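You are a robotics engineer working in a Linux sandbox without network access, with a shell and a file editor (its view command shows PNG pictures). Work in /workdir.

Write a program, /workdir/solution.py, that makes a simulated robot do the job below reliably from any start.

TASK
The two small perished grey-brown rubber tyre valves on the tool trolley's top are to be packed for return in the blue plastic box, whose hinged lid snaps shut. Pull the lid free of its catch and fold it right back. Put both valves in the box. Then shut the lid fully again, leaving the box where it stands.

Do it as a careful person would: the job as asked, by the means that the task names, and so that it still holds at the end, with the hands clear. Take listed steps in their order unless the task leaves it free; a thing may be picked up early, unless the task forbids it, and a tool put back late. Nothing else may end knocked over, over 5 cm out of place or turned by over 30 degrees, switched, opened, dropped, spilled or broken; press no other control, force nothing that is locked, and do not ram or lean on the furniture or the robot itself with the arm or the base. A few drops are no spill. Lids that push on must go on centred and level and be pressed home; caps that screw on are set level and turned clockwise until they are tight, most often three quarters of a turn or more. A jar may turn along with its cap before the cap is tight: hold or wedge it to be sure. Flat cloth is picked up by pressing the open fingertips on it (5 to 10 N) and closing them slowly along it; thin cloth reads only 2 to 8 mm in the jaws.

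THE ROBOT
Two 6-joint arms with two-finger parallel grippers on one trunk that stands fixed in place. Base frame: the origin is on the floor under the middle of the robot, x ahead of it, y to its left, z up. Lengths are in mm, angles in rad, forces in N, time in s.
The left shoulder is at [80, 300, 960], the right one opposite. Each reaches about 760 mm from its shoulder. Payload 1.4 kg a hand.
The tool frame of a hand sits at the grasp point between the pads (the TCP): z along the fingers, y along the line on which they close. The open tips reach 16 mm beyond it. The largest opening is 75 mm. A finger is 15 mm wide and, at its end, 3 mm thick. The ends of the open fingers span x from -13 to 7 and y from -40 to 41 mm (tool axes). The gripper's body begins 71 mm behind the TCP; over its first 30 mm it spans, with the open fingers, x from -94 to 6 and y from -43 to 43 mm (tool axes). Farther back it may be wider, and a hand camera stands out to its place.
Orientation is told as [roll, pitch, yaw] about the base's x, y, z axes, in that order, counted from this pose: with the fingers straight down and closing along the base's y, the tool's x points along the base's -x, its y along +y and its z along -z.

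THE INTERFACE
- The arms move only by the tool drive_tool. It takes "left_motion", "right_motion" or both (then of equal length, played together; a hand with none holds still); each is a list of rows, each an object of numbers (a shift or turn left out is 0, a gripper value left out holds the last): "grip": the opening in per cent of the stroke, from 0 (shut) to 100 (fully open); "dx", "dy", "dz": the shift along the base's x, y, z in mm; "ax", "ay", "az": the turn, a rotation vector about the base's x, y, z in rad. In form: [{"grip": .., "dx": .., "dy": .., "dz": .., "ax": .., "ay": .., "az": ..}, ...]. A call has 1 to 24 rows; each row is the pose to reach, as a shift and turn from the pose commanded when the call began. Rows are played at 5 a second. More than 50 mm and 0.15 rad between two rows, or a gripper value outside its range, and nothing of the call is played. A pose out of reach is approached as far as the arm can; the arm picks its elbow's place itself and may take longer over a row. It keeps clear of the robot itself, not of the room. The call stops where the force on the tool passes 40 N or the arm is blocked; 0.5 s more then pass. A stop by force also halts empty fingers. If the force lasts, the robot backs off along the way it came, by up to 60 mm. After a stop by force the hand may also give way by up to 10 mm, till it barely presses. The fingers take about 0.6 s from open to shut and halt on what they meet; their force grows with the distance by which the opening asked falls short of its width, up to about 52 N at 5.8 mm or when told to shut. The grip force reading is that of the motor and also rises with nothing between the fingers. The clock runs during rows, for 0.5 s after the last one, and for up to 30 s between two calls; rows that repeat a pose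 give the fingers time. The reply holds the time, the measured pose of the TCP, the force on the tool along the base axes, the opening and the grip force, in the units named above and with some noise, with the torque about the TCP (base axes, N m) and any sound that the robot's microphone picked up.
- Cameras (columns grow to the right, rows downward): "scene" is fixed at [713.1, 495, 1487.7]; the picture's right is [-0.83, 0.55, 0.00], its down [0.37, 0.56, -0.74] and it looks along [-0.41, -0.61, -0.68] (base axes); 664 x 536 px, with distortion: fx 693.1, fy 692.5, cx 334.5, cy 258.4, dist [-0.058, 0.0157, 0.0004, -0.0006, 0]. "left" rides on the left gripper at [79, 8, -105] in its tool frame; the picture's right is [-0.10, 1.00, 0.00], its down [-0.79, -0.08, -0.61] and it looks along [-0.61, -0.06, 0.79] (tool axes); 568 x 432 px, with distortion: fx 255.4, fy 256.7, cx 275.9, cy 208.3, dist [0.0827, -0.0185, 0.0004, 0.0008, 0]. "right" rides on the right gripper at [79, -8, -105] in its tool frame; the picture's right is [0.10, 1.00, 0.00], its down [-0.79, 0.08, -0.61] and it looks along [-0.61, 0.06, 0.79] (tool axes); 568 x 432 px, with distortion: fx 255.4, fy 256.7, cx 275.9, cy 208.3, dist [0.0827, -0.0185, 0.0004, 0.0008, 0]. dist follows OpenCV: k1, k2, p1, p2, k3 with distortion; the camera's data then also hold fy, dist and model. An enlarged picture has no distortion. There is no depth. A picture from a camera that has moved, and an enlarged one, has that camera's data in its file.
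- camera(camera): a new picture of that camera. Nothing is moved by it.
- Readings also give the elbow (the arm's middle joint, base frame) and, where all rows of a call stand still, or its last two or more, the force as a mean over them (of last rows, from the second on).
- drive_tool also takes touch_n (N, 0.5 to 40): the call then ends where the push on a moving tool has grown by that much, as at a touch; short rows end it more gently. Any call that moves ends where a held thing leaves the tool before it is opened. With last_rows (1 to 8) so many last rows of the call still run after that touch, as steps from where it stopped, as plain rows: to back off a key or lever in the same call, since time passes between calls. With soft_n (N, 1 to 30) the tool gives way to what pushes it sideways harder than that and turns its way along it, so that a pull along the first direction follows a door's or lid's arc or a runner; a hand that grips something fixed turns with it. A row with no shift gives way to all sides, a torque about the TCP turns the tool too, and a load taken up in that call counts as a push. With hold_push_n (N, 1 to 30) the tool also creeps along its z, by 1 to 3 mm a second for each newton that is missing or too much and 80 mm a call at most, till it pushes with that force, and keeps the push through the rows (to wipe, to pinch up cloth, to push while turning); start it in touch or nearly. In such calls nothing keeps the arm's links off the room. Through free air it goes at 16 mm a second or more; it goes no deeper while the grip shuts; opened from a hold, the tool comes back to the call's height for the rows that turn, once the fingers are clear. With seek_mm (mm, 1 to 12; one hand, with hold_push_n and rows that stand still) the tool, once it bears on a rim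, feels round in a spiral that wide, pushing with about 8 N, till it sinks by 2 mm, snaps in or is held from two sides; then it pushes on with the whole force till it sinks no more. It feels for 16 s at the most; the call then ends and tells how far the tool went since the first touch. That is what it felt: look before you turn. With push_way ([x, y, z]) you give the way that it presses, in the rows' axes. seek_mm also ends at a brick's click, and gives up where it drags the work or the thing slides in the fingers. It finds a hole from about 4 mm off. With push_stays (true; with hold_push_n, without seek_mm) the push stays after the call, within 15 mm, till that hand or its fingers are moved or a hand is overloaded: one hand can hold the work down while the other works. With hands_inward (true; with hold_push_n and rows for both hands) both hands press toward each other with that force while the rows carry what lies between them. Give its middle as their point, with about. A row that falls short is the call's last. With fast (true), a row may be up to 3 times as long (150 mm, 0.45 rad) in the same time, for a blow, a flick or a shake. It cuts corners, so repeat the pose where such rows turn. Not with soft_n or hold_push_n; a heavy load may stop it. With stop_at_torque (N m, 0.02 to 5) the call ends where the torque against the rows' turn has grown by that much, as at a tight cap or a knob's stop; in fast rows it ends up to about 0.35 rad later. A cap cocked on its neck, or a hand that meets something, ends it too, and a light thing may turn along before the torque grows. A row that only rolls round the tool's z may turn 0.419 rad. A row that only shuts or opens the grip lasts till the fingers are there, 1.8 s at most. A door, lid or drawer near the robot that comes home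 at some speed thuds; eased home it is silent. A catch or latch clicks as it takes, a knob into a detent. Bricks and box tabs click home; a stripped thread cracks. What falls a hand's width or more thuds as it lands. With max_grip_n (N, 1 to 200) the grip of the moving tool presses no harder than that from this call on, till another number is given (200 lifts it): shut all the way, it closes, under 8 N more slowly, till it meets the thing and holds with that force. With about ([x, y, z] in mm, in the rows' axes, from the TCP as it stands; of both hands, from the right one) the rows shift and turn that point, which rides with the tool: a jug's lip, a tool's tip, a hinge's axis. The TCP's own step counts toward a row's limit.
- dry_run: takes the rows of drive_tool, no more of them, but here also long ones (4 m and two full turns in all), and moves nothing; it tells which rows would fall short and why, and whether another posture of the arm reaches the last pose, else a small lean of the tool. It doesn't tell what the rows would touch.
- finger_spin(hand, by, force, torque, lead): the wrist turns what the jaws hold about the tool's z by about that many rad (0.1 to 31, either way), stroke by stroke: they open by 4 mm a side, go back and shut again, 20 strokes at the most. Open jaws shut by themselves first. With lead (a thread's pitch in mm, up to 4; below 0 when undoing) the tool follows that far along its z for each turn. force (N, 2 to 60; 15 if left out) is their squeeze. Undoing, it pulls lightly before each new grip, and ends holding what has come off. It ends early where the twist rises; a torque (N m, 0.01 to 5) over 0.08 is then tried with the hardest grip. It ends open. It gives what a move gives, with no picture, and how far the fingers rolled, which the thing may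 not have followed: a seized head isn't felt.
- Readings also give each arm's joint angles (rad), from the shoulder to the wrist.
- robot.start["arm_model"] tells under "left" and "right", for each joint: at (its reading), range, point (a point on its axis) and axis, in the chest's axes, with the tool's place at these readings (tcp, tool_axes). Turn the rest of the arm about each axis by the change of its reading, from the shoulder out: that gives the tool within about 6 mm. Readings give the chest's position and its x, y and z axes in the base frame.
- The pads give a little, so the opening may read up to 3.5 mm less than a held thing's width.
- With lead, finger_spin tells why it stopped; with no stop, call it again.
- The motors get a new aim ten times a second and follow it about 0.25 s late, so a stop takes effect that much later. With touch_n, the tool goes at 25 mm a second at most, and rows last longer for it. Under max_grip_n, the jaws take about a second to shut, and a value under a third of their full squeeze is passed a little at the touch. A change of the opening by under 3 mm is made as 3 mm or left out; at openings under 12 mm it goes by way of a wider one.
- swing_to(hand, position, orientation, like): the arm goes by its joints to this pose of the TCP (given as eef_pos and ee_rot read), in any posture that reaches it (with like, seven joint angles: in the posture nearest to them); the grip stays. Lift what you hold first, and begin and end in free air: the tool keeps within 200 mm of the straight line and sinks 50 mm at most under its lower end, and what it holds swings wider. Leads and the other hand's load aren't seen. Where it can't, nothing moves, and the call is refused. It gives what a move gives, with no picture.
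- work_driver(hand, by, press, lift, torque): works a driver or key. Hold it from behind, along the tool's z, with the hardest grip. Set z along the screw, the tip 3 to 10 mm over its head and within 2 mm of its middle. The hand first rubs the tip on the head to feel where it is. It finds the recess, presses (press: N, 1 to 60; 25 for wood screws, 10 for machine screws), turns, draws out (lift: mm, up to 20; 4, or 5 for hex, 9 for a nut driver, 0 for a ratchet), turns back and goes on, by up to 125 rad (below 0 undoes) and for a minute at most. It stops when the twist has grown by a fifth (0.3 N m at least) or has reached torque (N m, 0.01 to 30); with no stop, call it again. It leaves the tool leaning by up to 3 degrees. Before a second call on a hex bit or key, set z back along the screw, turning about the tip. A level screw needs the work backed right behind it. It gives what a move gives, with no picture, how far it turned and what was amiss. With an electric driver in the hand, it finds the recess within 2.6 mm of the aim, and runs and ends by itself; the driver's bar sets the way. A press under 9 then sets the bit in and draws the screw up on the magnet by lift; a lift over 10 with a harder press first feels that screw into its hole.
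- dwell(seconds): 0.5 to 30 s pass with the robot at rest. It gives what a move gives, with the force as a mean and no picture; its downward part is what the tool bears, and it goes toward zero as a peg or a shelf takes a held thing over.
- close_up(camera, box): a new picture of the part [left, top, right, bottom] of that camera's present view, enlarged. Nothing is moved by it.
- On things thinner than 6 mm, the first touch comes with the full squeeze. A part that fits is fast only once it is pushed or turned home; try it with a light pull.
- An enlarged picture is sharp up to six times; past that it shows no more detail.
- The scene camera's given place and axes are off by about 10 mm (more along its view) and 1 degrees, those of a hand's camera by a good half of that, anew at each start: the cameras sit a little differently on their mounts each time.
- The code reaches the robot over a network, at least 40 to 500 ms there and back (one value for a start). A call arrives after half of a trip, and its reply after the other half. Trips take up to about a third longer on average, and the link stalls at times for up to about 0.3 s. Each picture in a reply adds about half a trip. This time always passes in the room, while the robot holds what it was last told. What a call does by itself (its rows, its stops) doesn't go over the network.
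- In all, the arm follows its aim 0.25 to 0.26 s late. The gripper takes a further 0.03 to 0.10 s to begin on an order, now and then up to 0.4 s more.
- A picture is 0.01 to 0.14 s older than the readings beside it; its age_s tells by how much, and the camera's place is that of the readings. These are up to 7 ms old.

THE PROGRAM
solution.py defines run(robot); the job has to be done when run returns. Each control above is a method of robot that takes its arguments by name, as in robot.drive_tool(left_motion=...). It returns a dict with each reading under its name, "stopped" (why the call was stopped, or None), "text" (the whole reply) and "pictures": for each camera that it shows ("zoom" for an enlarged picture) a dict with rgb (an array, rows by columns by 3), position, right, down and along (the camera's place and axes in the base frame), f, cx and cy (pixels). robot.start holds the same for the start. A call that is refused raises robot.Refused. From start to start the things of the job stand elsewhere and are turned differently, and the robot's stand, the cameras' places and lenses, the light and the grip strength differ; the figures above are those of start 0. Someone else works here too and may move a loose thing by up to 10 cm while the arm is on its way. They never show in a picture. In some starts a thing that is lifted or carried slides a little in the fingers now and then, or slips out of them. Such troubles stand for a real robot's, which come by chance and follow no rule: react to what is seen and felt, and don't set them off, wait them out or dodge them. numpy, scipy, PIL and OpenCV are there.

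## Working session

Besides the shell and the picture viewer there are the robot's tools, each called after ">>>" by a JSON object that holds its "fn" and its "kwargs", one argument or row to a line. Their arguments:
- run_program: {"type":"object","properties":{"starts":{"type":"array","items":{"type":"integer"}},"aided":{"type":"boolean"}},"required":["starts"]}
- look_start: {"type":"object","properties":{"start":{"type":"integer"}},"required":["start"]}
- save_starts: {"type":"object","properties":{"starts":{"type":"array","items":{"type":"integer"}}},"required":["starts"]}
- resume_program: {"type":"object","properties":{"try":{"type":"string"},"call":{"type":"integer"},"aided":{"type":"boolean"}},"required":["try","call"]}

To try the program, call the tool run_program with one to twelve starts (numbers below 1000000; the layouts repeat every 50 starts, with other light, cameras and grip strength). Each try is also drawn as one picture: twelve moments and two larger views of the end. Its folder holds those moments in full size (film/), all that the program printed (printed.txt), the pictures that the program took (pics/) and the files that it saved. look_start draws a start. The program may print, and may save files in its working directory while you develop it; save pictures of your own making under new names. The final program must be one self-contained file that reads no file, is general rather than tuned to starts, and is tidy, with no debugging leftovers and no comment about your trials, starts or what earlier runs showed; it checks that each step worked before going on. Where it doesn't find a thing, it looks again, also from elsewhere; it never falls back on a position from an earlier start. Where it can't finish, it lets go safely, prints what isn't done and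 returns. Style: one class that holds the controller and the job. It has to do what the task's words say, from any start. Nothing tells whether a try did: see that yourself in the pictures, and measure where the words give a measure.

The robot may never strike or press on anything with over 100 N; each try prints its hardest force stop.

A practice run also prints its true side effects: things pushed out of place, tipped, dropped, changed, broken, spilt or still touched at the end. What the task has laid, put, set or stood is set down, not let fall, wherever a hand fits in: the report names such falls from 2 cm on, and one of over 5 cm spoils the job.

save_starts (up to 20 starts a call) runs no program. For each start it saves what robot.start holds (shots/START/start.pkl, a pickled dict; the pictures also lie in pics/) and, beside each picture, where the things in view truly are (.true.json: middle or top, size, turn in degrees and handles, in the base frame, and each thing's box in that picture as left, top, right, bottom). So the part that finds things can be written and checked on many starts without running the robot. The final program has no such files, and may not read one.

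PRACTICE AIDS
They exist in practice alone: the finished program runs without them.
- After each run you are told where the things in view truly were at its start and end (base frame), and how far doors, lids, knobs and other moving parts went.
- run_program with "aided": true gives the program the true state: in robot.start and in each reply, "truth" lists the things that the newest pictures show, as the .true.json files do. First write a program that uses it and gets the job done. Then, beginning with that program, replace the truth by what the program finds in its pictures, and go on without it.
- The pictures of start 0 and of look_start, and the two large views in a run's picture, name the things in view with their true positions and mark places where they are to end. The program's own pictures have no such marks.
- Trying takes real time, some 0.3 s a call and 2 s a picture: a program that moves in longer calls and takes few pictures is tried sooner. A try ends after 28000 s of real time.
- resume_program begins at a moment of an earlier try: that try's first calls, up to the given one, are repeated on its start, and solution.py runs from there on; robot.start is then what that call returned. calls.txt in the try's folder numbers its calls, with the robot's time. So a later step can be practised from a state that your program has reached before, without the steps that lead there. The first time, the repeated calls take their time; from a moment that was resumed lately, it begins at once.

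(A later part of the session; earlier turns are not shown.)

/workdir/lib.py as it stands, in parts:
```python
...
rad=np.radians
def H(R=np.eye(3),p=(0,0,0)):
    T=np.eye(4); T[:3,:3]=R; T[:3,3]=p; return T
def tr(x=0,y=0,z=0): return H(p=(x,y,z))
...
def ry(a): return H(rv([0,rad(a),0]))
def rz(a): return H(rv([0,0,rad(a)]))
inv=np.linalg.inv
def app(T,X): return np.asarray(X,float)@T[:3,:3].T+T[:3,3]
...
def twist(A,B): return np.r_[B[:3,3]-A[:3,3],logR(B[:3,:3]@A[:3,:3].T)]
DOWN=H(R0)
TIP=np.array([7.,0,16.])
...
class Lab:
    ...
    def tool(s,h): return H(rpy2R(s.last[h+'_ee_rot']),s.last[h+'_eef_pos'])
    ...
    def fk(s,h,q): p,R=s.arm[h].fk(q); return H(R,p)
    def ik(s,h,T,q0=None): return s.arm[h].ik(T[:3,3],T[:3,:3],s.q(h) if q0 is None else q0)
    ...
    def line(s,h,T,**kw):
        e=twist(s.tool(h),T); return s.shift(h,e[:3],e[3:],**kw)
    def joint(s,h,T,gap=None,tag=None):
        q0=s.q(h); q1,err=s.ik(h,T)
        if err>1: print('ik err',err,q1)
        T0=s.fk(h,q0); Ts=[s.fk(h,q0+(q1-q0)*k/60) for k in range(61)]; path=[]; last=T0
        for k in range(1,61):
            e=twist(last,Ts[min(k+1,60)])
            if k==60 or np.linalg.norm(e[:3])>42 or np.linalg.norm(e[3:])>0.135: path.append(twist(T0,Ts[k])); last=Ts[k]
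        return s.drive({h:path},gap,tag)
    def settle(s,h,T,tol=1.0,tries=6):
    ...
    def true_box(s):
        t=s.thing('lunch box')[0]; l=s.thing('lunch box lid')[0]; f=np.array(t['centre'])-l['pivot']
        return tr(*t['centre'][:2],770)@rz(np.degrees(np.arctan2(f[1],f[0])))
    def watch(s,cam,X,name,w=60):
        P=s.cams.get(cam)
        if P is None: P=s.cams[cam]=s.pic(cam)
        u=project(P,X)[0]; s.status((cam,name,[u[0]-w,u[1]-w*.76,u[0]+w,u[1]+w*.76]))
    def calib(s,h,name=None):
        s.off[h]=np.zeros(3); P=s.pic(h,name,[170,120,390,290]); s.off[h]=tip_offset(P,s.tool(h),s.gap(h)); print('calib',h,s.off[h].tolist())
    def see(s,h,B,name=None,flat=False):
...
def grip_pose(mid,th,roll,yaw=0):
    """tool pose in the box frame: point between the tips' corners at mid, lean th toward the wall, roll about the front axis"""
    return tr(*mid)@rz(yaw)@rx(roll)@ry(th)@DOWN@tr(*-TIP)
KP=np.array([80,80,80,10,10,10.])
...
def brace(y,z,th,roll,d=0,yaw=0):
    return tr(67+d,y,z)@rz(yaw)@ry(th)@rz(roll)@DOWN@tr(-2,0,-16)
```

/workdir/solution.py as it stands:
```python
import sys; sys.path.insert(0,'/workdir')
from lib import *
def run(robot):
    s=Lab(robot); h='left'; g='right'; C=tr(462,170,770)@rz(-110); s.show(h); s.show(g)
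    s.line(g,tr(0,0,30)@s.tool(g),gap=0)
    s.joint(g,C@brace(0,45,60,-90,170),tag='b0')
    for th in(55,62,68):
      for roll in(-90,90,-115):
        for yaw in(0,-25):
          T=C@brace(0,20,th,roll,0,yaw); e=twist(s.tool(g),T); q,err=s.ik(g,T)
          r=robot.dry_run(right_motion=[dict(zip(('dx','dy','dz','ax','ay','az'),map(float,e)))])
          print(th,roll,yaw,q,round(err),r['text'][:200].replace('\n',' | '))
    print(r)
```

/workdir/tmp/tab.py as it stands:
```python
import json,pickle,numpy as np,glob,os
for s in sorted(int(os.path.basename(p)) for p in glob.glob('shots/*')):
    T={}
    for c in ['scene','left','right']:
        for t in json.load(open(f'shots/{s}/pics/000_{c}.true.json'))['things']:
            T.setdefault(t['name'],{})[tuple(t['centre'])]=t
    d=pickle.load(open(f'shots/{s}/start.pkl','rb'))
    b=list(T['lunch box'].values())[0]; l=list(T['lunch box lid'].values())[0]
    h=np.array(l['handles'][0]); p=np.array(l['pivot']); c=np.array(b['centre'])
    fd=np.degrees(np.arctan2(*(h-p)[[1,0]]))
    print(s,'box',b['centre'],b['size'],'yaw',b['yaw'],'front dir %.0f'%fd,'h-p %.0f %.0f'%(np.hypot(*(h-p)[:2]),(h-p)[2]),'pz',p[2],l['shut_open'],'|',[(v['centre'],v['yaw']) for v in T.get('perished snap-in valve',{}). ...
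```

View /workdir/start0/pics/000_scene.png

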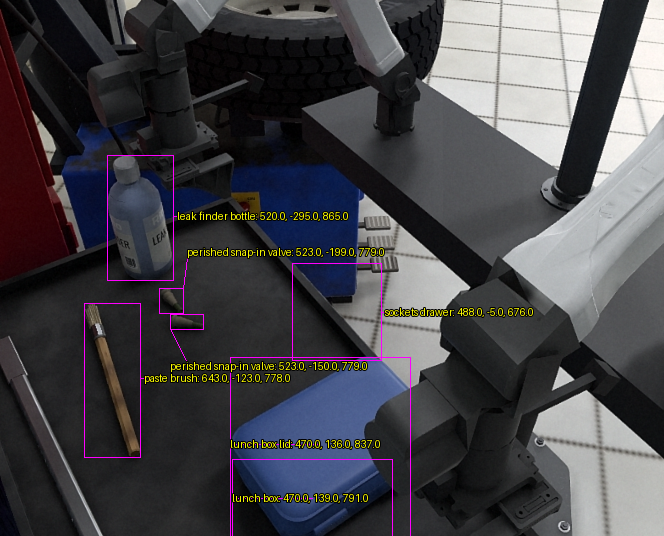

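```bash
cd /workdir && cat runs/017_start25/solution.py; cat runs/017_start25/printed.txt | cut -c1-230 | tail -32; cat runs/021_start25/solution.py; cat runs/021_start25/printed.txt | cut -c1-230 | tail -30
```

```text
import sys; sys.path.insert(0,'/workdir')
from lib import *
def run(robot):
    s=Lab(robot); h='left'; s.off[h]=np.array([2.74,1.97,4.13]); s.v=True
    B=H(Rot.from_euler('xyz',rad([2.1,-.55,-109.6])).as_matrix(),[460.3,167.2,774])
    s.line(h,B@grip_pose([85,0,100],20,0)); B=s.see(h,B,'a0')
    T=B@grip_pose([76,0,75],8,0); s.line(h,T); s.settle(h,T); B=s.see(h,B,'a1',True)
    T=B@grip_pose([76,0,42],5,0); s.line(h,T,step=10); s.settle(h,T); B=s.see(h,B,'a2',True)
    T=B@grip_pose([69,0,42],5,0); s.line(h,T,step=10); s.settle(h,T); B=s.see(h,B,'a3',True); s.status()
    s.shift(h,gap=0,hold=3,tag='grip'); s.see(h,B,'a4',True); s.status()
    g='right'; C=s.true_box()
    s.line(g,tr(0,0,80)@s.tool(g),gap=0)
    s.joint(g,C@strut(45,70,55,-90,70),tag='b0'); C=s.see(g,C,'r0')
    s.line(g,C@strut(45,30,55,-90,25),tag='b1'); C=s.see(g,C,'r1',True)
    T=C@strut(45,25,55,-90,3); s.line(g,T,step=10); s.settle(g,T); C=s.see(g,C,'r2',True); s.status()
    print(B.tolist()); print(C.tolist())
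   see a0 res 0.15 n 290 box [461.24 169.94 774.24] [   1.09    0.19 -109.13] tips [89.31 34.85 94.68] [ 88.71 -40.04  93.63] z [-0.34  0.02 -0.94]
   settle 1 [0.52 0.16 0.21] [ 0.17 -0.37  0.07]
   see a1 res 0.28 n 416 box [461.32 168.81 772.93] [   1.09    0.19 -109.3 ] tips [75.29 36.73 75.88] [ 75.42 -38.17  76.26] z [-0.13 -0.01 -0.99]
   settle 2 [ 0.06  0.66 -0.24] [-0.12 -0.26  0.15]
   see a2 res 0.28 n 287 box [460.41 169.7  772.93] [   1.09    0.19 -109.14] tips [77.37 38.52 42.04] [ 76.97 -36.38  42.41] z [-0.09 -0.   -1.  ]
   settle 1 [-0.66  0.38 -0.02] [-0.04 -0.41  0.24]
   see a3 res 0.38 n 282 box [460.83 170.89 772.93] [   1.09    0.19 -109.33] tips [70.47 38.34 41.73] [ 70.4  -36.56  42.25] z [-0.09 -0.01 -1.  ]
      BOX [([461.0, 170.0, 792.0], -20.0, 0)] LID [(-0.0, [[437.0, 103.0, 821.0]])]
[13] grip t=44.9 l pos [435.3, 96.5, 830.5] err [-2.7 -1.2 -5.5] rot [ 0.2  0.8 -0. ] F [-1.0, -0.1, -0.3] T [0.1, 0.01, 0.08] gap 69.2 gf 57.6 stop None
   see a4 res 0.37 n 276 box [461.49 170.55 772.92] [   1.09    0.19 -109.07] tips [70.19 35.09 42.29] [ 69.95 -34.11  42.64] z [-0.08 -0.   -1.  ]
      BOX [([462.0, 170.0, 792.0], -20.0, 0)] LID [(-0.0, [[437.0, 102.0, 821.0]])]
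[16] b0 t=50.0 r pos [277.2, 110.4, 854.3] err [-0.9  0.8  3.2] rot [-0.3  0.5  1.1] F [0.0, -2.7, 0.5] T [0.01, 0.12, 0.11] gap 0.0 gf 43.6 stop None
   see r0 res 0.22 n 233 box [457.34 163.53 782.31] [  -0.15   -0.8  -111.33] tips [ 110.82 -134.73   60.82] [ 110.82 -134.73   60.82] z [-0.62  0.55 -0.57]
[18] b1 t=52.0 r pos [309.5, 129.8, 821.4] err [-2.1  1.3  1.6] rot [-0.   0.   1.1] F [-1.5, -5.4, 2.8] T [-0.03, 0.03, -0.09] gap 0.0 gf 43.8 stop None
   see r1 res 0.46 n 267 box [457.52 161.85 782.31] [  -0.15   -0.8  -111.34] tips [  79.88 -112.03   28.54] [  79.88 -112.03   28.54] z [-0.58  0.58 -0.57]
   settle 5 [ 0.32 -1.34 -1.06] [-0.1   0.07 -0.25]
   see r2 res 0.35 n 263 box [457.21 164.1  782.3 ] [  -0.15   -0.8  -111.09] tips [ 66.36 -94.49  26.08] [ 66.36 -94.49  26.08] z [-0.58  0.58 -0.57]
Traceback (most recent call last):
  File "solution.py", line 15, in run
    T=C@strut(45,25,55,-90,3); s.line(g,T,step=10); s.settle(g,T); C=s.see(g,C,'r2',True); s.status()
                                                                                           ~~~~~~~~^^
  File "/workdir/lib.py", line 106, in status
    print('      BOX',[(t['centre'],t['yaw'],t['tilt']) for t in b],'LID',[(t['now'],t['handles']) for t in l])
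                        ~^^^^^^^^^^
KeyError: 'centre'
import sys; sys.path.insert(0,'/workdir')
from lib import *
def run(robot):
    s=Lab(robot); h='right'; s.v=False
    for name,R,dirs in(('vert',rz(0),(1,)),('lean+',rx(30),(1,-1))):
      for sg in dirs:
        T=tr(385,-120,800)@R@DOWN@tr(-2,0,-16); s.joint(h,tr(0,0,40)@T,gap=0); s.line(h,tr(0,0,-31)@T,step=15); s.shift(h,(0,0,-5),tag='touch')
        q=s.q(h); p=app(s.tool(h),[2,0,16]); L=s.fk(h,q); t=unit(np.cross([0,0,1],p-[60,-300,0]))*sg
        for N,F in((14,0),(14,3),(14,5),(14,7),(14,9),(14,11),(14,13),(14,15),(14,17)):
            Ta,_=loaded(s,h,q,F*t-[0,0,N],p); e=twist(L,Ta); L=Ta; s.shift(h,e[:3],e[3:],step=10,hold=3)
            f=np.array(s.last[h+'_wrist_force']); m=app(s.tool(h),[2,0,16])-p
            print(name,sg,N,F,'read N %.1f T %.1f'%(f[2],-f@t),'moved %.1f %.1f'%(m@t,m[2]))
            if m@t>35: break
        e=twist(L,tr(0,0,40)@s.fk(h,s.q(h))); s.shift(h,e[:3],e[3:])
    !! ['stops so far: 1']
lean+ 1 14 9 read N 6.7 T 4.4 moved 14.0 -13.6
    !! ['stops so far: 1']
lean+ 1 14 11 read N 6.4 T 3.0 moved 23.0 -13.2
    !! ['stops so far: 1']
lean+ 1 14 13 read N 4.9 T 1.4 moved 36.0 -12.7
    !! ['stops so far: 1']
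    !! ['stops so far: 1']
    !! ['the right wrist leant on something, up to 8 N', 'stops so far: 1']
    !! ['the right wrist leant on something, up to 7 N', 'stops so far: 1']
[26] touch t=43.0 r pos [401.2, -124.3, 796.3] err [ 6.4  2.9 11.5] rot [ 0.4 -2.   0.3] F [-1.8, 0.7, 4.2] T [0.02, 0.03, 0.01] gap 0.0 gf 41.0 stop None
    !! ['the right wrist leant on something, up to 16 N', 'stops so far: 1']
lean+ -1 14 0 read N 14.4 T 2.1 moved 15.9 -14.1
    !! ['the right wrist leant on something, up to 15 N', 'stops so far: 1']
lean+ -1 14 3 read N 13.3 T 4.6 moved 17.5 -14.6
    !! ['the right wrist leant on something, up to 15 N', 'stops so far: 1']
lean+ -1 14 5 read N 15.6 T 8.2 moved 19.0 -14.8
    !! ['the right wrist leant on something, up to 14 N', 'stops so far: 1']
lean+ -1 14 7 read N 14.3 T 7.9 moved 21.9 -14.8
    !! ['the right wrist leant on something, up to 20 N', 'stops so far: 2', 'ow 2 (right hand): the arm was blocked (hand on something outside); the commanded pose is now the measured one']
lean+ -1 14 9 read N -0.1 T 0.1 moved 17.6 -10.5
    !! ['stops so far: 2']
lean+ -1 14 11 read N 2.0 T 2.5 moved 22.5 -12.5
    !! ['stops so far: 2']
lean+ -1 14 13 read N 1.7 T 3.1 moved 25.9 -12.9
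    !! ['stops so far: 2']
lean+ -1 14 15 read N 1.1 T 4.3 moved 31.9 -12.9
    !! ['stops so far: 2']
lean+ -1 14 17 read N 1.3 T 4.1 moved 40.1 -12.9
    !! ['stops so far: 2']
```

```bash
cd /workdir && cat > solution.py <<'E'
import sys; sys.path.insert(0,'/workdir')
from lib import *
def run(robot):
    s=Lab(robot); h='left'; g='right'
    C=H(Rot.from_euler('xyz',rad([-.15,-.8,-111.1])).as_matrix(),[457.2,164,778])
    s.line(g,C@brace(0,45,65,-90,70,-20),tag='b1'); C=s.see(g,C,'r0',True)
    T=C@brace(0,25,65,-90,15,-20); s.line(g,T,step=15,tag='b2'); s.settle(g,T); C=s.see(g,C,'r1',True)
    T=C@brace(0,23,65,-90,1,-20); s.line(g,T,step=8,tag='b3'); s.settle(g,T,tries=2); C=s.see(g,C,'r2',True)
    s.watch('scene',app(C,[70,0,30]),'w0',50)
    print(C.tolist())
E
```

```text
(no output)
```

>>> {"fn": "resume_program", "kwargs": {
  "try": "runs/022_start25",
  "call": 41,
  "aided": true
}}

```text
start 25: the program ran to its end; ended at 67 s after 15 calls; force stops 0; side effects: lunch box was pushed out of place; lunch box is still touched; lunch box lid is still touched; picture: runs/023_start25/film.png
truly, at the start (base frame, mm): lunch box lid middle [460.0, 167.0, 837.0], turned to -0.0 degrees (shut 0.0, open 105.0); perished snap-in valve middle [473.0, -100.0, 779.0], turned -133.0 degrees; perished snap-in valve middle [473.0, -149.0, 779.0], turned -172.0 degrees; leak finder bottle middle [470.0, -245.0, 865.0], turned -110.0 degrees; lunch box middle [461.0, 170.0, 791.0], turned -20.0 degrees; sockets drawer middle [438.0, 45.0, 676.0], slid to 0.0 (shut 0.0, open 349.0); fire hose nozzle middle [620.0, -465.0, 975.0], turned -90.0 degrees; paste brush middle [593.0, -73.0, 778.0], turned -98.0 degrees; spanners drawer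 middle [438.0, 45.0, 601.0], slid to 0.0 (shut 0.0, open 349.0); long tyre lever middle [690.0, 45.0, 777.0], turned -88.0 degrees
truly, at the end (base frame, mm): lunch box lid middle [506.0, 251.0, 872.0], turned to 0.0 degrees (shut 0.0, open 105.0); perished snap-in valve middle [473.0, -149.0, 779.0], turned -172.0 degrees; lunch box middle [513.0, 263.0, 828.0], turned -17.0 degrees; sockets drawer middle [438.0, 45.0, 676.0], slid to 0.0 (shut 0.0, open 349.0); spanners drawer middle [438.0, 45.0, 601.0], slid to 0.0 (shut 0.0, open 349.0); paste brush middle [593.0, -73.0, 778.0], turned -98.0 degrees; long tyre lever middle [690.0, 45.0, 777.0], turned -88.0 degrees; valves drawer middle [431.0, 45.0, 510.0], slid to 0.0 (shut 0.0, open 349.0); fitting trolley middle [523.0, 45.0, 395.0], turned -90.0 degrees; leak finder bottle middle [470.0, -245.0, 865.0], turned -110.0 degrees
truly, parts that move: lunch box lid turns from 0 (shut) to 105 (open) degrees: -0 at the start, -0 to -0 on the way, 0 at the end; sockets drawer slides from 0 (shut) to 349 (open) mm: 0 at the start, 0 to 0 on the way, 0 at the end; spanners drawer slides from 0 (shut) to 349 (open) mm: 0 at the start, 0 to 0 on the way, 0 at the end; valves drawer slides from 0 (shut) to 349 (open) mm: 0 at the start, 0 to 0 on the way, 0 at the end; air tools drawer slides from 0 (shut) to 349 (open) mm: 0 at the start, 0 to 0 on the way, 0 at the end
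[1] b1 t=51.8 r pos [393.8, 28.0, 830.7] err [-3.4  0.8 -1.2] rot [ 0.1 -0.2  0.6] F [-1.1, -2.7, 0.5] T [0.11, -0.11, 0.1] gap 0.0 gf 43.7 stop None
   see r0 res 14.49 n 271 box [458.19 163.89 778.  ] [  -0.15   -0.8  -111.44] tips [139.31   0.99  43.88] [139.31   0.99  43.88] z [-0.86  0.3  -0.42]
[3] b2 t=54.2 r pos [421.8, 69.8, 816.1] err [ 1.  -7.8  3.8] rot [ 0.5 -1.  -1.3] F [-9.2, -12.5, 3.0] T [0.5, -0.38, 0.32] gap 0.0 gf 43.3 stop None
   settle 5 [0.55 0.01 0.8 ] [ 0.05 -0.07 -0.16]
   see r1 res 1.26 n 278 box [478.79 210.58 778.  ] [  -0.15   -0.8  -109.1 ] tips [134.85  -3.46  23.44] [134.85  -3.46  23.44] z [-0.84  0.34 -0.42]
[10] b3 t=62.9 r pos [445.1, 115.4, 801.8] err [ 11.4 -34.2  -4.8] rot [-1.7 -0.3 -6.6] F [-13.0, -21.4, 7.4] T [1.21, -0.53, 0.56] gap 0.0 gf 43.8 stop None
   settle 1 [-4.94  9.1   7.  ] [ 1.04 -0.67  1.9 ]
   see r2 res 14.37 n 363 box [565.65 357.96 778.  ] [ -0.15  -0.8  -94.68] tips [231.85 -81.38  13.21] [231.85 -81.38  13.21] z [-0.72  0.53 -0.44]
      BOX [([513.0, 263.0, 828.0], -17.0, 14)] LID [(0.0, [[490.0, 190.0, 839.0]])]
[[-0.08165791768859121, 0.9966533665633013, 0.0037485192811393155, 565.646514304414], [-0.9965622511965524, -0.0817020836531665, 0.01372767339322595, 357.96266962241987], [0.013987993738323247, -0.00261465958946597, 0.9998987446668828, 777.9966259325113], [0.0, 0.0, 0.0, 1.0]]
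```

```bash
cd /workdir && cat tmp/mont.py; python tmp/mont.py tmp/m0.png runs/023_start25/r0_o.png runs/023_start25/r1_o.png runs/023_start25/film/$(ls runs/023_start25/film | sed -n 12p) 2>&1 | tail -2; ls runs/023_start25/film
```

```text
import cv2, numpy as np, sys
def montage(files, cols, scale, out, labels=None):
    ims=[]
    for i,f in enumerate(files):
        im=cv2.imread(f) if isinstance(f,str) else f.copy()
        im=cv2.resize(im,None,fx=scale,fy=scale,interpolation=cv2.INTER_AREA if scale<1 else cv2.INTER_CUBIC)
        if labels: cv2.putText(im,str(labels[i]),(5,20),cv2.FONT_HERSHEY_SIMPLEX,0.6,(0,255,255),2)
        ims.append(im)
    h=max(i.shape[0] for i in ims); w=max(i.shape[1] for i in ims)
    rows=(len(ims)+cols-1)//cols
    M=np.zeros((rows*h,cols*w,3),np.uint8)
    for k,im in enumerate(ims):
        r,c=divmod(k,cols); M[r*h:r*h+im.shape[0],c*w:c*w+im.shape[1]]=im
    cv2.imwrite(out,M)
if __name__=='__main__':
    out=sys.argv[1]; cols=int(sys.argv[2]); sc=float(sys.argv[3]); fs=sys.argv[4:]
    montage(fs,cols,sc,out,[f.replace('/pics','')[-26:] for f in fs])
                          ~~~^^^^^^^^^^^^^
ValueError: invalid literal for int() with base 10: 'runs/023_start25/r0_o.png'
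00_45s.png
01_45s.png
02_50s.png
03_50s.png
04_56s.png
05_56s.png
06_63s.png
07_63s.png
08_66s.png
09_66s.png
10_67s.png
11_67s.png
```

```bash
cd /workdir && python tmp/mont.py tmp/m0.png 2 0.55 runs/023_start25/r0_o.png runs/023_start25/r1_o.png runs/023_start25/film/02_50s.png runs/023_start25/film/04_56s.png
```

```text
(no output)
```

View /workdir/tmp/m0.png

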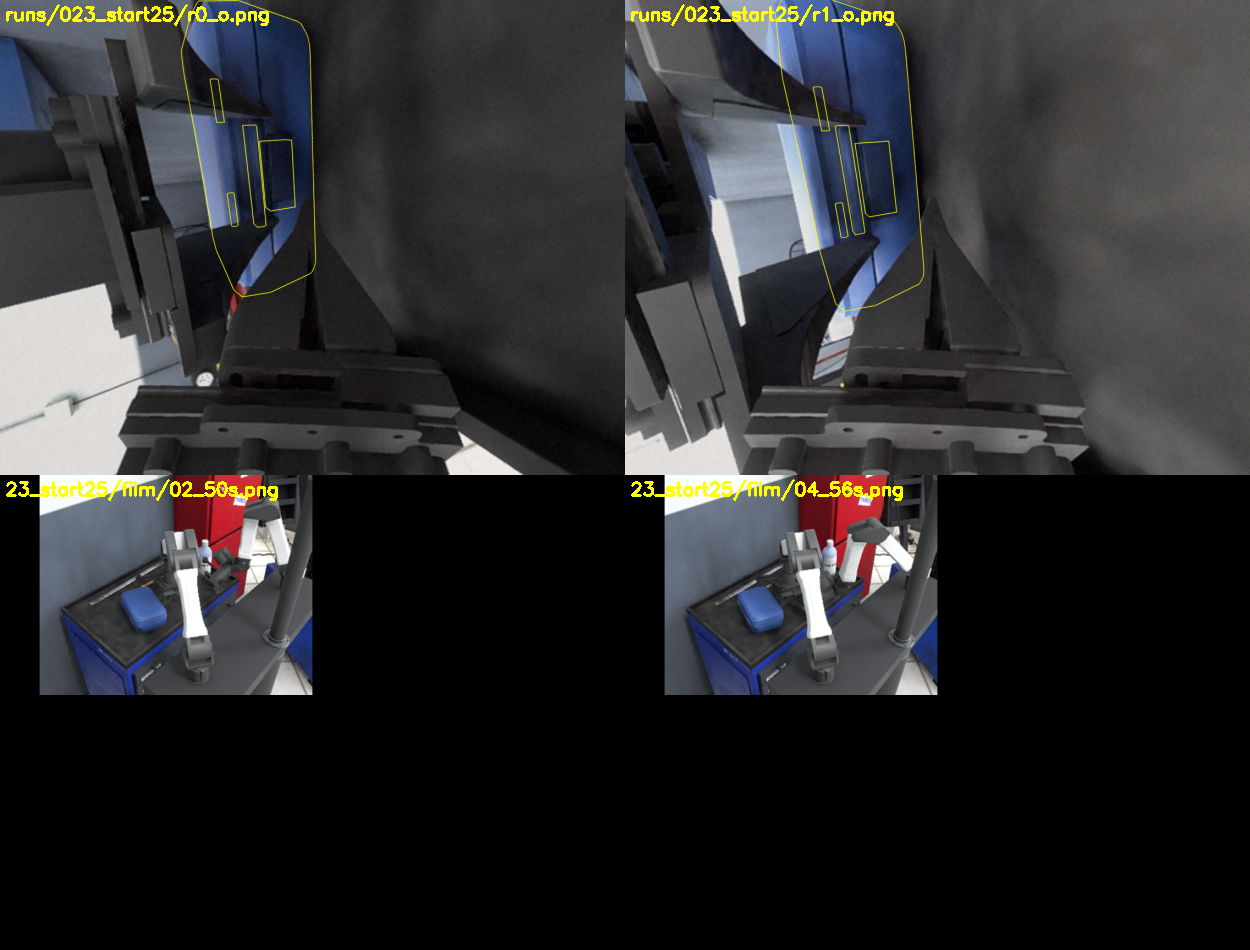

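```bash
cd /workdir && python tmp/tab.py 2>&1 | head -34; python - <<'E'
import pickle,numpy as np
m=pickle.load(open('shots/25/start.pkl','rb'))['arm_model']['left']
np.set_printoptions(precision=2,suppress=True)
for k,v in m.items(): print(k,np.array(v).tolist())
E
```

```text
0 box [470.0, 139.0, 791.0] [210.0, 138.0, 43.0] yaw 2.0 front dir -88 h-p 143 6 pz 814.0 [0.0, 105.0] | [([523.0, -150.0, 779.0], -133.0), ([523.0, -199.0, 779.0], -172.0)] bottle [[520.0, -295.0, 865.0]] drawer [([488.0, -5.0, 676.0], [-1.0, 0.0, 0.0])] []
1 box [454.0, 84.0, 791.0] [210.0, 138.0, 43.0] yaw -63.0 front dir -153 h-p 143 6 pz 814.0 [0.0, 105.0] | [([523.0, -150.0, 779.0], -133.0), ([523.0, -199.0, 779.0], -172.0)] bottle [[520.0, -295.0, 865.0]] drawer [([488.0, -5.0, 676.0], [-1.0, 0.0, 0.0])] ['fire hose nozzle']
2 box [491.0, 165.0, 791.0] [210.0, 138.0, 43.0] yaw 161.0 front dir 71 h-p 143 6 pz 814.0 [0.0, 105.0] | [([473.0, -150.0, 779.0], -133.0), ([473.0, -199.0, 779.0], -172.0)] bottle [[470.0, -295.0, 865.0]] drawer [([438.0, -5.0, 676.0], [-1.0, 0.0, 0.0])] ['long tyre lever']
3 box [459.0, 206.0, 791.0] [210.0, 138.0, 43.0] yaw 53.0 front dir -36 h-p 143 6 pz 814.0 [0.0, 105.0] | [([523.0, -100.0, 779.0], -133.0), ([523.0, -149.0, 779.0], -172.0)] bottle [[520.0, -245.0, 865.0]] drawer [([488.0, 45.0, 676.0], [-1.0, 0.0, 0.0])] ['long tyre lever']
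4 box [470.0, 191.0, 791.0] [210.0, 138.0, 43.0] yaw 155.0 front dir 65 h-p 142 6 pz 814.0 [0.0, 105.0] | [([523.0, -100.0, 779.0], -133.0), ([523.0, -149.0, 779.0], -172.0)] bottle [[520.0, -245.0, 865.0]] drawer [([488.0, 45.0, 676.0], [-1.0, 0.0, 0.0])] ['fire hose nozzle', 'long tyre lever']
5 box [543.0, 117.0, 791.0] [210.0, 138.0, 43.0] yaw -87.0 front dir -177 h-p 143 6 pz 814.0 [0.0, 105.0] | [([573.0, -100.0, 779.0], -133.0), ([573.0, -149.0, 779.0], -172.0)] bottle [[570.0, -245.0, 865.0]] drawer [([538.0, 45.0, 676.0], [-1.0, 0.0, 0.0])] []
6 box [517.0, 154.0, 791.0] [210.0, 138.0, 43.0] yaw 151.0 front dir 61 h-p 143 6 pz 814.0 [0.0, 105.0] | [([523.0, -150.0, 779.0], -133.0), ([523.0, -199.0, 779.0], -172.0)] bottle [[520.0, -295.0, 865.0]] drawer [([488.0, -5.0, 676.0], [-1.0, 0.0, 0.0])] []
7 box [475.0, 206.0, 791.0] [210.0, 138.0, 43.0] yaw 78.0 front dir -12 h-p 142 6 pz 814.0 [0.0, 105.0] | [([523.0, -100.0, 779.0], -133.0), ([523.0, -149.0, 779.0], -172.0)] bottle [[520.0, -245.0, 865.0]] drawer [([488.0, 45.0, 676.0], [-1.0, 0.0, 0.0])] ['long tyre lever']
8 box [472.0, 192.0, 791.0] [210.0, 138.0, 43.0] yaw 128.0 front dir 38 h-p 143 6 pz 814.0 [0.0, 105.0] | [([523.0, -150.0, 779.0], -133.0), ([523.0, -199.0, 779.0], -172.0)] bottle [[520.0, -295.0, 865.0]] drawer [([488.0, -5.0, 676.0], [-1.0, 0.0, 0.0])] ['fire hose nozzle']
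9 box [585.0, 200.0, 791.0] [210.0, 138.0, 43.0] yaw -122.0 front dir 148 h-p 143 6 pz 814.0 [0.0, 105.0] | [([523.0, -100.0, 779.0], -133.0), ([523.0, -149.0, 779.0], -172.0)] bottle [[520.0, -245.0, 865.0]] drawer [([488.0, 45.0, 676.0], [-1.0, 0.0, 0.0])] ['long tyre lever']
10 box [477.0, 30.0, 791.0] [210.0, 138.0, 43.0] yaw -91.0 front dir 178 h-p 143 6 pz 814.0 [0.0, 105.0] | [([573.0, -150.0, 779.0], -133.0), ([573.0, -199.0, 779.0], -172.0)] bottle [[570.0, -295.0, 865.0]] drawer [([538.0, -5.0, 676.0], [-1.0, 0.0, 0.0])] []
11 box [610.0, 172.0, 791.0] [210.0, 138.0, 43.0] yaw -8.0 front dir -97 h-p 142 6 pz 814.0 [0.0, 105.0] | [([573.0, -100.0, 779.0], -133.0), ([573.0, -149.0, 779.0], -172.0)] bottle [[570.0, -245.0, 865.0]] drawer [([538.0, 45.0, 676.0], [-1.0, 0.0, 0.0])] []
12 box [563.0, 186.0, 791.0] [210.0, 138.0, 43.0] yaw 55.0 front dir -35 h-p 142 6 pz 814.0 [0.0, 105.0] | [([573.0, -150.0, 779.0], -133.0), ([573.0, -199.0, 779.0], -172.0)] bottle [[570.0, -295.0, 865.0]] drawer [([538.0, -5.0, 676.0], [-1.0, 0.0, 0.0])] []
13 box [403.0, 54.0, 791.0] [210.0, 138.0, 43.0] yaw -118.0 front dir 153 h-p 143 6 pz 814.0 [0.0, 105.0] | [([473.0, -150.0, 779.0], -133.0), ([473.0, -199.0, 779.0], -172.0)] bottle [[470.0, -295.0, 865.0]] drawer [([438.0, -5.0, 676.0], [-1.0, 0.0, 0.0])] ['long tyre lever']
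14 box [484.0, 193.0, 791.0] [210.0, 138.0, 43.0] yaw 64.0 front dir -26 h-p 143 6 pz 814.0 [0.0, 105.0] | [([523.0, -100.0, 779.0], -133.0), ([523.0, -149.0, 779.0], -172.0)] bottle [[520.0, -245.0, 865.0]] drawer [([488.0, 45.0, 676.0], [-1.0, 0.0, 0.0])] ['long tyre lever']
15 box [470.0, 234.0, 791.0] [210.0, 138.0, 43.0] yaw 171.0 front dir 81 h-p 143 6 pz 814.0 [0.0, 105.0] | [([523.0, -100.0, 779.0], -133.0), ([523.0, -149.0, 779.0], -172.0)] bottle [[520.0, -245.0, 865.0]] drawer [([488.0, 45.0, 676.0], [-1.0, 0.0, 0.0])] ['long tyre lever']
16 box [460.0, 110.0, 791.0] [210.0, 138.0, 43.0] yaw 95.0 front dir 6 h-p 144 6 pz 814.0 [0.0, 105.0] | [([473.0, -50.0, 779.0], -133.0), ([473.0, -99.0, 779.0], -172.0)] bottle [[470.0, -195.0, 865.0]] drawer [([438.0, 95.0, 676.0], [-1.0, 0.0, 0.0])] ['long tyre lever', 'fire hose door', 'valves drawer']
17 box [498.0, 49.0, 791.0] [210.0, 138.0, 43.0] yaw 112.0 front dir 22 h-p 144 6 pz 814.0 [0.0, 105.0] | [([523.0, -150.0, 779.0], -133.0), ([523.0, -199.0, 779.0], -172.0)] bottle [[520.0, -295.0, 865.0]] drawer [([488.0, -5.0, 676.0], [-1.0, 0.0, 0.0])] []
18 box [468.0, 127.0, 791.0] [210.0, 138.0, 43.0] yaw -161.0 front dir 109 h-p 143 6 pz 814.0 [0.0, 105.0] | [([523.0, -150.0, 779.0], -133.0), ([523.0, -199.0, 779.0], -172.0)] bottle [[520.0, -295.0, 865.0]] drawer [([488.0, -5.0, 676.0], [-1.0, 0.0, 0.0])] []
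19 box [444.0, 74.0, 791.0] [210.0, 138.0, 43.0] yaw -107.0 front dir 163 h-p 143 6 pz 814.0 [0.0, 105.0] | [([523.0, -100.0, 779.0], -133.0), ([523.0, -149.0, 779.0], -172.0)] bottle [[520.0, -245.0, 865.0]] drawer [([488.0, 45.0, 676.0], [-1.0, 0.0, 0.0])] ['long tyre lever']
20 box [515.0, 19.0, 791.0] [210.0, 138.0, 43.0] yaw 98.0 front dir 8 h-p 143 6 pz 814.0 [0.0, 105.0] | [([573.0, -150.0, 779.0], -133.0), ([573.0, -199.0, 779.0], -172.0)] bottle [[570.0, -295.0, 865.0]] drawer [([538.0, -5.0, 676.0], [-1.0, 0.0, 0.0])] []
21 box [504.0, 229.0, 791.0] [210.0, 138.0, 43.0] yaw 0.0 front dir -90 h-p 143 6 pz 814.0 [0.0, 105.0] | [([523.0, -100.0, 779.0], -133.0), ([523.0, -149.0, 779.0], -172.0)] bottle [[520.0, -245.0, 865.0]] drawer [([488.0, 45.0, 676.0], [-1.0, 0.0, 0.0])] ['long tyre lever']
22 box [479.0, 278.0, 791.0] [210.0, 138.0, 43.0] yaw -45.0 front dir -135 h-p 143 6 pz 814.0 [0.0, 105.0] | [([473.0, -50.0, 779.0], -133.0), ([473.0, -99.0, 779.0], -172.0)] bottle [[470.0, -195.0, 865.0]] drawer [([438.0, 95.0, 676.0], [-1.0, 0.0, 0.0])] ['long tyre lever', 'fire hose door', 'valves drawer']
23 box [520.0, 241.0, 791.0] [210.0, 138.0, 43.0] yaw 124.0 front dir 34 h-p 143 6 pz 814.0 [0.0, 105.0] | [([523.0, -100.0, 779.0], -133.0), ([523.0, -149.0, 779.0], -172.0)] bottle [[520.0, -245.0, 865.0]] drawer [([488.0, 45.0, 676.0], [-1.0, 0.0, 0.0])] ['long tyre lever']
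24 box [527.0, 235.0, 791.0] [210.0, 138.0, 43.0] yaw -10.0 front dir -100 h-p 143 6 pz 814.0 [0.0, 105.0] | [([473.0, -50.0, 779.0], -133.0), ([473.0, -99.0, 779.0], -172.0)] bottle [[470.0, -195.0, 865.0]] drawer [([438.0, 95.0, 676.0], [-1.0, 0.0, 0.0])] ['long tyre lever', 'fire hose door']
25 box [461.0, 170.0, 791.0] [210.0, 138.0, 43.0] yaw -20.0 front dir -110 h-p 143 6 pz 814.0 [0.0, 105.0] | [([473.0, -100.0, 779.0], -133.0), ([473.0, -149.0, 779.0], -172.0)] bottle [[470.0, -245.0, 865.0]] drawer [([438.0, 45.0, 676.0], [-1.0, 0.0, 0.0])] ['fire hose nozzle', 'long tyre lever']
26 box [444.0, 197.0, 791.0] [210.0, 138.0, 43.0] yaw -112.0 front dir 158 h-p 143 6 pz 814.0 [0.0, 105.0] | [([473.0, -50.0, 779.0], -133.0), ([473.0, -99.0, 779.0], -172.0)] bottle [[470.0, -195.0, 865.0]] drawer [([438.0, 95.0, 676.0], [-1.0, 0.0, 0.0])] ['long tyre lever', 'fire hose door', 'valves drawer']
27 box [608.0, 145.0, 791.0] [210.0, 138.0, 43.0] yaw -91.0 front dir 179 h-p 143 6 pz 814.0 [0.0, 105.0] | [([573.0, -150.0, 779.0], -133.0), ([573.0, -199.0, 779.0], -172.0)] bottle [[570.0, -295.0, 865.0]] drawer [([538.0, -5.0, 676.0], [-1.0, 0.0, 0.0])] ['fire hose nozzle']
28 box [525.0, 117.0, 791.0] [210.0, 138.0, 43.0] yaw 5.0 front dir -84 h-p 144 6 pz 814.0 [0.0, 105.0] | [([473.0, -150.0, 779.0], -133.0), ([473.0, -199.0, 779.0], -172.0)] bottle [[470.0, -295.0, 865.0]] drawer [([438.0, -5.0, 676.0], [-1.0, 0.0, 0.0])] ['long tyre lever']
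29 box [623.0, 205.0, 791.0] [210.0, 138.0, 43.0] yaw 48.0 front dir -42 h-p 143 6 pz 814.0 [0.0, 105.0] | [([573.0, -100.0, 779.0], -133.0), ([573.0, -149.0, 779.0], -172.0)] bottle [[570.0, -245.0, 865.0]] drawer [([538.0, 45.0, 676.0], [-1.0, 0.0, 0.0])] []
at [0.00524, 0.46565, 0.0, 1.62804, 1.04563, 1.57813, -0.00524]
range [[-2.58309, 3.01942], [-1.53589, 2.05949], [0.0, 0.0], [0.03491, 3.05433], [-1.53589, 1.53589], [0.03491, 3.10669], [-2.05949, 2.05949]]
point [[60.0, 300.0, -40.9], [80.0, 299.9, 0.0], [80.0, 299.9, 0.0], [198.5, 299.3, 235.9], [440.7, 298.0, 165.6], [480.4, 297.8, 91.6], [441.0, 298.3, 56.3]]
axis [[0.0, 0.0, -1.0], [0.0052, 1.0, 0.0], [0.0, 0.0, 0.0], [0.0052, 1.0, 0.0], [0.0052, 1.0, 0.0], [1.0, -0.0052, 0.0024], [-0.0024, -0.0072, 1.0]]
slides [False, False, False, False, False, False, False]
tcp [397.3, 299.7, -74.8]
tool_axes [[-0.9999, 0.0105, -0.0023], [0.0105, 0.9999, 0.0073], [0.0024, 0.0072, -1.0]]
```

```bash
cd /workdir && cat >> lib.py <<'E'
def wallpose(p,az,th,roll,tip=TIP):
    return tr(*p)@rz(az)@ry(th)@rz(roll)@DOWN@tr(*-np.array(tip,float))
def press(s,h,T,forces):
    """joint-space feed-forward: pose to command so that the hand at T exerts forces [(point,force),..]"""
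    q,err=s.ik(h,T); p,R,P,A=s.arm[h].fk(q,True)
    tau=sum(np.cross(A,np.array(at)-P)@np.array(f)/1000 for at,f in forces)
    qc=q+tau/KP
    if err>1 or (qc<s.arm[h].rng[:,0]).any() or (qc>s.arm[h].rng[:,1]).any(): print('   press: limit',h,err,qc)
    return s.fk(h,qc)
def steps(A,B,n):
    e=twist(A,B); return [e*k/n for k in range(1,n+1)]
E
cat > tmp/t3.py <<'E'
import sys; sys.path.insert(0,'/workdir')
from lib import *
class R: start=pickle.load(open('/workdir/shots/2/start.pkl','rb'))
s=Lab(R); B=tr(491,165,770)@rz(71)
for rho in(20,-20):
  for th in(35,40):
    T=B@grip_pose([69,0,28],th,rho); q,e=s.ik('left',T); print('L',rho,th,q,e)
    Tc=press(s,'left',T,[(app(B,[69,0,28]),B[:3,:3]@[-25,0,0])]); print('    cmd tip',app(inv(B)@Tc,TIP),np.degrees(twist(T,Tc)[3:]))
for th in(55,60):
    T=B@wallpose([-69,0,38],180,th,180,(-4,0,16)); q,e=s.ik('right',T); print('R',th,q,e)
    Tc=press(s,'right',T,[(app(B,[-69,0,38]),B[:3,:3]@[25,0,0])]); print('    cmd tip',app(inv(B)@Tc,TIP),np.degrees(twist(T,Tc)[3:]))
E
python tmp/t3.py
```

```text
L 20 35 [-0.1   1.61  0.03  1.54  1.15  1.15] 85.70754691690163
   press: limit left 85.70754691690163 [0.04 1.63 0.06 1.74 0.87 1.26]
    cmd tip [-24.67 -41.24  36.36] [-11.63 -12.6    4.94]
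L 20 40 [-0.12  1.63  0.03  1.54  1.08  1.12] 90.81592411001489
   press: limit left 90.81592411001489 [0.02 1.65 0.06 1.74 0.83 1.22]
    cmd tip [-19.23 -39.3   31.88] [ -9.76 -14.47   4.19]
L -20 35 [-0.18  1.03  1.24  0.92  0.88  0.94] 0.01666468755183607
    cmd tip [-32.95  26.74  62.82] [-15.36  15.39  -5.33]
L -20 40 [-0.19  1.12  1.11  1.04  0.81  0.87] 0.030976007047894823
    cmd tip [-26.25  21.43  59.71] [-13.18  14.79  -4.87]
R 55 [ 0.65  0.78  1.69 -0.2   1.1  -0.36] 0.07068161188897945
    cmd tip [ 20.08  21.95 166.38] [ 21.09 -20.68  10.9 ]
R 60 [ 0.64  0.78  1.77 -0.37  1.06 -0.33] 0.001610421096544346
    cmd tip [ 10.36  22.51 158.48] [ 18.69 -19.77  10.  ]
```

```bash
cd /workdir && cat > solution.py <<'E'
import sys; sys.path.insert(0,'/workdir')
from lib import *
def run(robot):
    s=Lab(robot); h='left'; g='right'; B=s.true_box(); C=B.copy()
    s.joint(h,B@grip_pose([25,0,135],15,-15),tag='l0'); s.calib(h,'cal'); B=s.see(h,B,'a0')
    s.joint(h,B@grip_pose([100,0,95],30,-20),gap=50); B=s.see(h,B,'a1')
    T=B@grip_pose([85,0,35],40,-20); s.line(h,T,step=15); s.settle(h,T); B=s.see(h,B,'a2',True)
    T=B@grip_pose([72,0,27],40,-20); s.line(h,T,step=10); s.settle(h,T); B=s.see(h,B,'a3',True)
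    s.line(g,tr(0,0,80)@s.tool(g),gap=60)
    s.joint(g,C@wallpose([-150,0,95],180,60,180,(-4,0,16)),tag='r0'); C=s.see(g,C,'r0')
    T=C@wallpose([-90,0,55],180,62,180,(-4,0,16)); s.line(g,T,step=15); s.settle(g,T); C=s.see(g,C,'r1',True)
    s.watch('scene',app(C,[0,0,30]),'w0',110)
    print(B.tolist()); print(C.tolist())
E
```

```text
(no output)
```

>>> {"fn": "run_program", "kwargs": {
  "starts": [2],
  "aided": true
}}

```text
start 2: the program ran to its end; ended at 34 s after 30 calls; force stops 3, the hardest at 42 N; side effects: fit trolley is still touched; picture: runs/024_start2/film.png
truly, at the start (base frame, mm): lunch box lid middle [492.0, 168.0, 837.0], turned to -0.0 degrees (shut 0.0, open 105.0); perished snap-in valve middle [473.0, -150.0, 779.0], turned -133.0 degrees; perished snap-in valve middle [473.0, -199.0, 779.0], turned -172.0 degrees; leak finder bottle middle [470.0, -295.0, 865.0], turned -110.0 degrees; lunch box middle [491.0, 165.0, 791.0], turned 161.0 degrees; paste brush middle [593.0, -123.0, 778.0], turned -98.0 degrees; sockets drawer middle [438.0, -5.0, 676.0], slid to 0.0 (shut 0.0, open 349.0); spanners drawer middle [438.0, -5.0, 601.0], slid to 0.0 (shut 0.0, open 349.0); long tyre lever middle [690.0, -5.0, 777.0], turned -88.0 degrees
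truly, at the end (base frame, mm): lunch box lid middle [492.0, 168.0, 837.0], turned to -0.0 degrees (shut 0.0, open 105.0); perished snap-in valve middle [473.0, -150.0, 779.0], turned -133.0 degrees; perished snap-in valve middle [473.0, -199.0, 779.0], turned -172.0 degrees; lunch box middle [491.0, 165.0, 791.0], turned 161.0 degrees; sockets drawer middle [438.0, -5.0, 676.0], slid to 0.0 (shut 0.0, open 349.0); paste brush middle [593.0, -123.0, 778.0], turned -98.0 degrees; long tyre lever middle [690.0, -5.0, 777.0], turned -88.0 degrees; fitting trolley middle [523.0, -5.0, 395.0], turned -90.0 degrees; leak finder bottle middle [470.0, -295.0, 865.0], turned -110.0 degrees
truly, parts that move: lunch box lid turns from 0 (shut) to 105 (open) degrees: -0 at the start, -0 to -0 on the way, -0 at the end; sockets drawer slides from 0 (shut) to 349 (open) mm: 0 at the start, 0 to 0 on the way, 0 at the end; spanners drawer slides from 0 (shut) to 349 (open) mm: 0 at the start, 0 to 0 on the way, 0 at the end; found parts drawer slides from 0 (shut) to 120 (open) mm: 0 at the start, 0 to 0 on the way, 0 at the end; green air seal drawer slides from 0 (shut) to 120 (open) mm: -0 at the start, -0 to -0 on the way, -0 at the end; valves drawer slides from 0 (shut) to 349 (open) mm: 0 at the start, 0 to 0 on the way, 0 at the end
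l passed its limit at 41 N (the readings are from after the stop); the commanded pose is now the measured one']
    !! ['stops so far: 1, the hardest at 41 N']
   settle 5 [ -2.47  -3.73 -21.87] [ 1.29 -1.33 -1.73]
   see a2 res 1.70 n 448 box [499.22 169.15 745.93] [-2.61 -1.07 72.99] tips [91.77 18.25 48.81] [ 94.2  -28.67  65.  ] z [-0.65 -0.28 -0.71]
    !! ['stops so far: 1, the hardest at 41 N']
    !! ['stops so far: 1, the hardest at 41 N']
    !! ['stops so far: 2, the hardest at 42 N', 'ol passed its limit at 42 N (the readings are from after the stop); the commanded pose is now the measured one']
    !! ['stops so far: 2, the hardest at 42 N']
    !! ['stops so far: 2, the hardest at 42 N']
    !! ['stops so far: 3, the hardest at 42 N', 'ol passed its limit at 41 N (the readings are from after the stop); the commanded pose is now the measured one']
    !! ['stops so far: 3, the hardest at 42 N']
   settle 5 [  4.94  -5.32 -33.61] [ 2.   -5.3  -3.02]
   see a3 res 9.87 n 463 box [501.05 167.55 745.93] [-2.61 -1.07 72.1 ] tips [74.77 31.87 55.01] [ 78.95 -16.17  68.23] z [-0.67 -0.25 -0.7 ]
    !! ['stops so far: 3, the hardest at 42 N']
    !! ['stops so far: 3, the hardest at 42 N']
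[23] r0 t=29.6 r pos [441.9, 6.4, 878.0] err [ 3.  -1.8  4.7] rot [ 0.  -0.1 -0.6] F [-1.1, -1.0, 2.5] T [-0.01, 0.07, -0.09] gap 60.1 gf 0.1 stop None
   see r0 res 0.32 n 303 box [494.97 160.08 773.01] [-0.7   1.12 64.96] tips [-155.8    12.85   88.13] [-149.97  -46.96   87.75] z [ 0.88  0.09 -0.47]
    !! ['stops so far: 3, the hardest at 42 N']
    !! ['stops so far: 3, the hardest at 42 N']
    !! ['stops so far: 3, the hardest at 42 N']
   settle 2 [-0.55 -0.7   0.05] [-0.24  0.25 -0.1 ]
   see r1 res 0.41 n 354 box [497.19 158.96 772.23] [-0.7   1.12 61.18] tips [-96.18  26.08  45.95] [-92.12 -33.88  46.16] z [ 0.88  0.06 -0.46]
      BOX [([491.0, 165.0, 791.0], 161.0, 0)] LID [(-0.0, [[514.0, 233.0, 820.0]])]
[[0.30737954965818626, -0.9503203778672913, -0.04908148186535238, 501.04709348259973], [0.9514047846828766, 0.30792094711672297, -0.0036913424751349685, 167.54740530917428], [0.018621174357679435, -0.04556171349838099, 0.998787956539641, 745.9296488735527], [0.0, 0.0, 0.0, 1.0]]
[[0.48198111244548225, -0.8761806578808763, -0.0012891862744803869, 497.193648480335], [0.875963545267591, 0.4818278123005618, 0.023017963765028335, 158.9644672152798], [-0.019546728832439905, -0.012223503961202314, 0.9997342203520203, 772.2306545285549], [0.0, 0.0, 0.0, 1.0]]
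```

```bash
cd /workdir && head -14 runs/024_start2/printed.txt | cut -c1-250; python tmp/mont.py tmp/m0.png 3 0.42 runs/024_start2/a0_o.png runs/024_start2/a1_o.png runs/024_start2/a2_o.png runs/024_start2/r0_o.png runs/024_start2/r1_o.png runs/024_start2/w0.png
```

```text
[1] l0 t=2.7 l pos [497.4, 203.3, 919.7] err [-1.4  3.1  1.4] rot [ 0.4 -0.3  0.2] F [-10.3, -0.1, -2.2] T [0.11, -0.06, -0.05] gap 74.9 gf 0.1 stop None
tip res [ -4.06 -46.29   4.21  48.05] [440.72 153.5   18.    95.5 ]
calib left [-12.80741838091925, 6.723293965369547, 11.81343162704609]
   see a0 res 2.20 n 418 box [508.53 176.68 747.68] [-7.49  2.52 69.41] tips [  2.68  32.12 154.75] [  3.96 -42.09 164.83] z [-0.2  -0.14 -0.97]
   see a1 res 0.18 n 237 box [503.62 171.37 745.93] [-2.61 -1.07 73.65] tips [111.4   16.84  81.84] [109.31 -28.51 102.8 ] z [-0.57 -0.32 -0.75]
    !! ['stops so far: 1, the hardest at 41 N', 'ol passed its limit at 41 N (the readings are from after the stop); the commanded pose is now the measured one']
    !! ['stops so far: 1, the hardest at 41 N']
   settle 5 [ -2.47  -3.73 -21.87] [ 1.29 -1.33 -1.73]
   see a2 res 1.70 n 448 box [499.22 169.15 745.93] [-2.61 -1.07 72.99] tips [91.77 18.25 48.81] [ 94.2  -28.67  65.  ] z [-0.65 -0.28 -0.71]
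    !! ['stops so far: 1, the hardest at 41 N']
    !! ['stops so far: 1, the hardest at 41 N']
    !! ['stops so far: 2, the hardest at 42 N', 'ol passed its limit at 42 N (the readings are from after the stop); the commanded pose is now the measured one']
    !! ['stops so far: 2, the hardest at 42 N']
    !! ['stops so far: 2, the hardest at 42 N']
```

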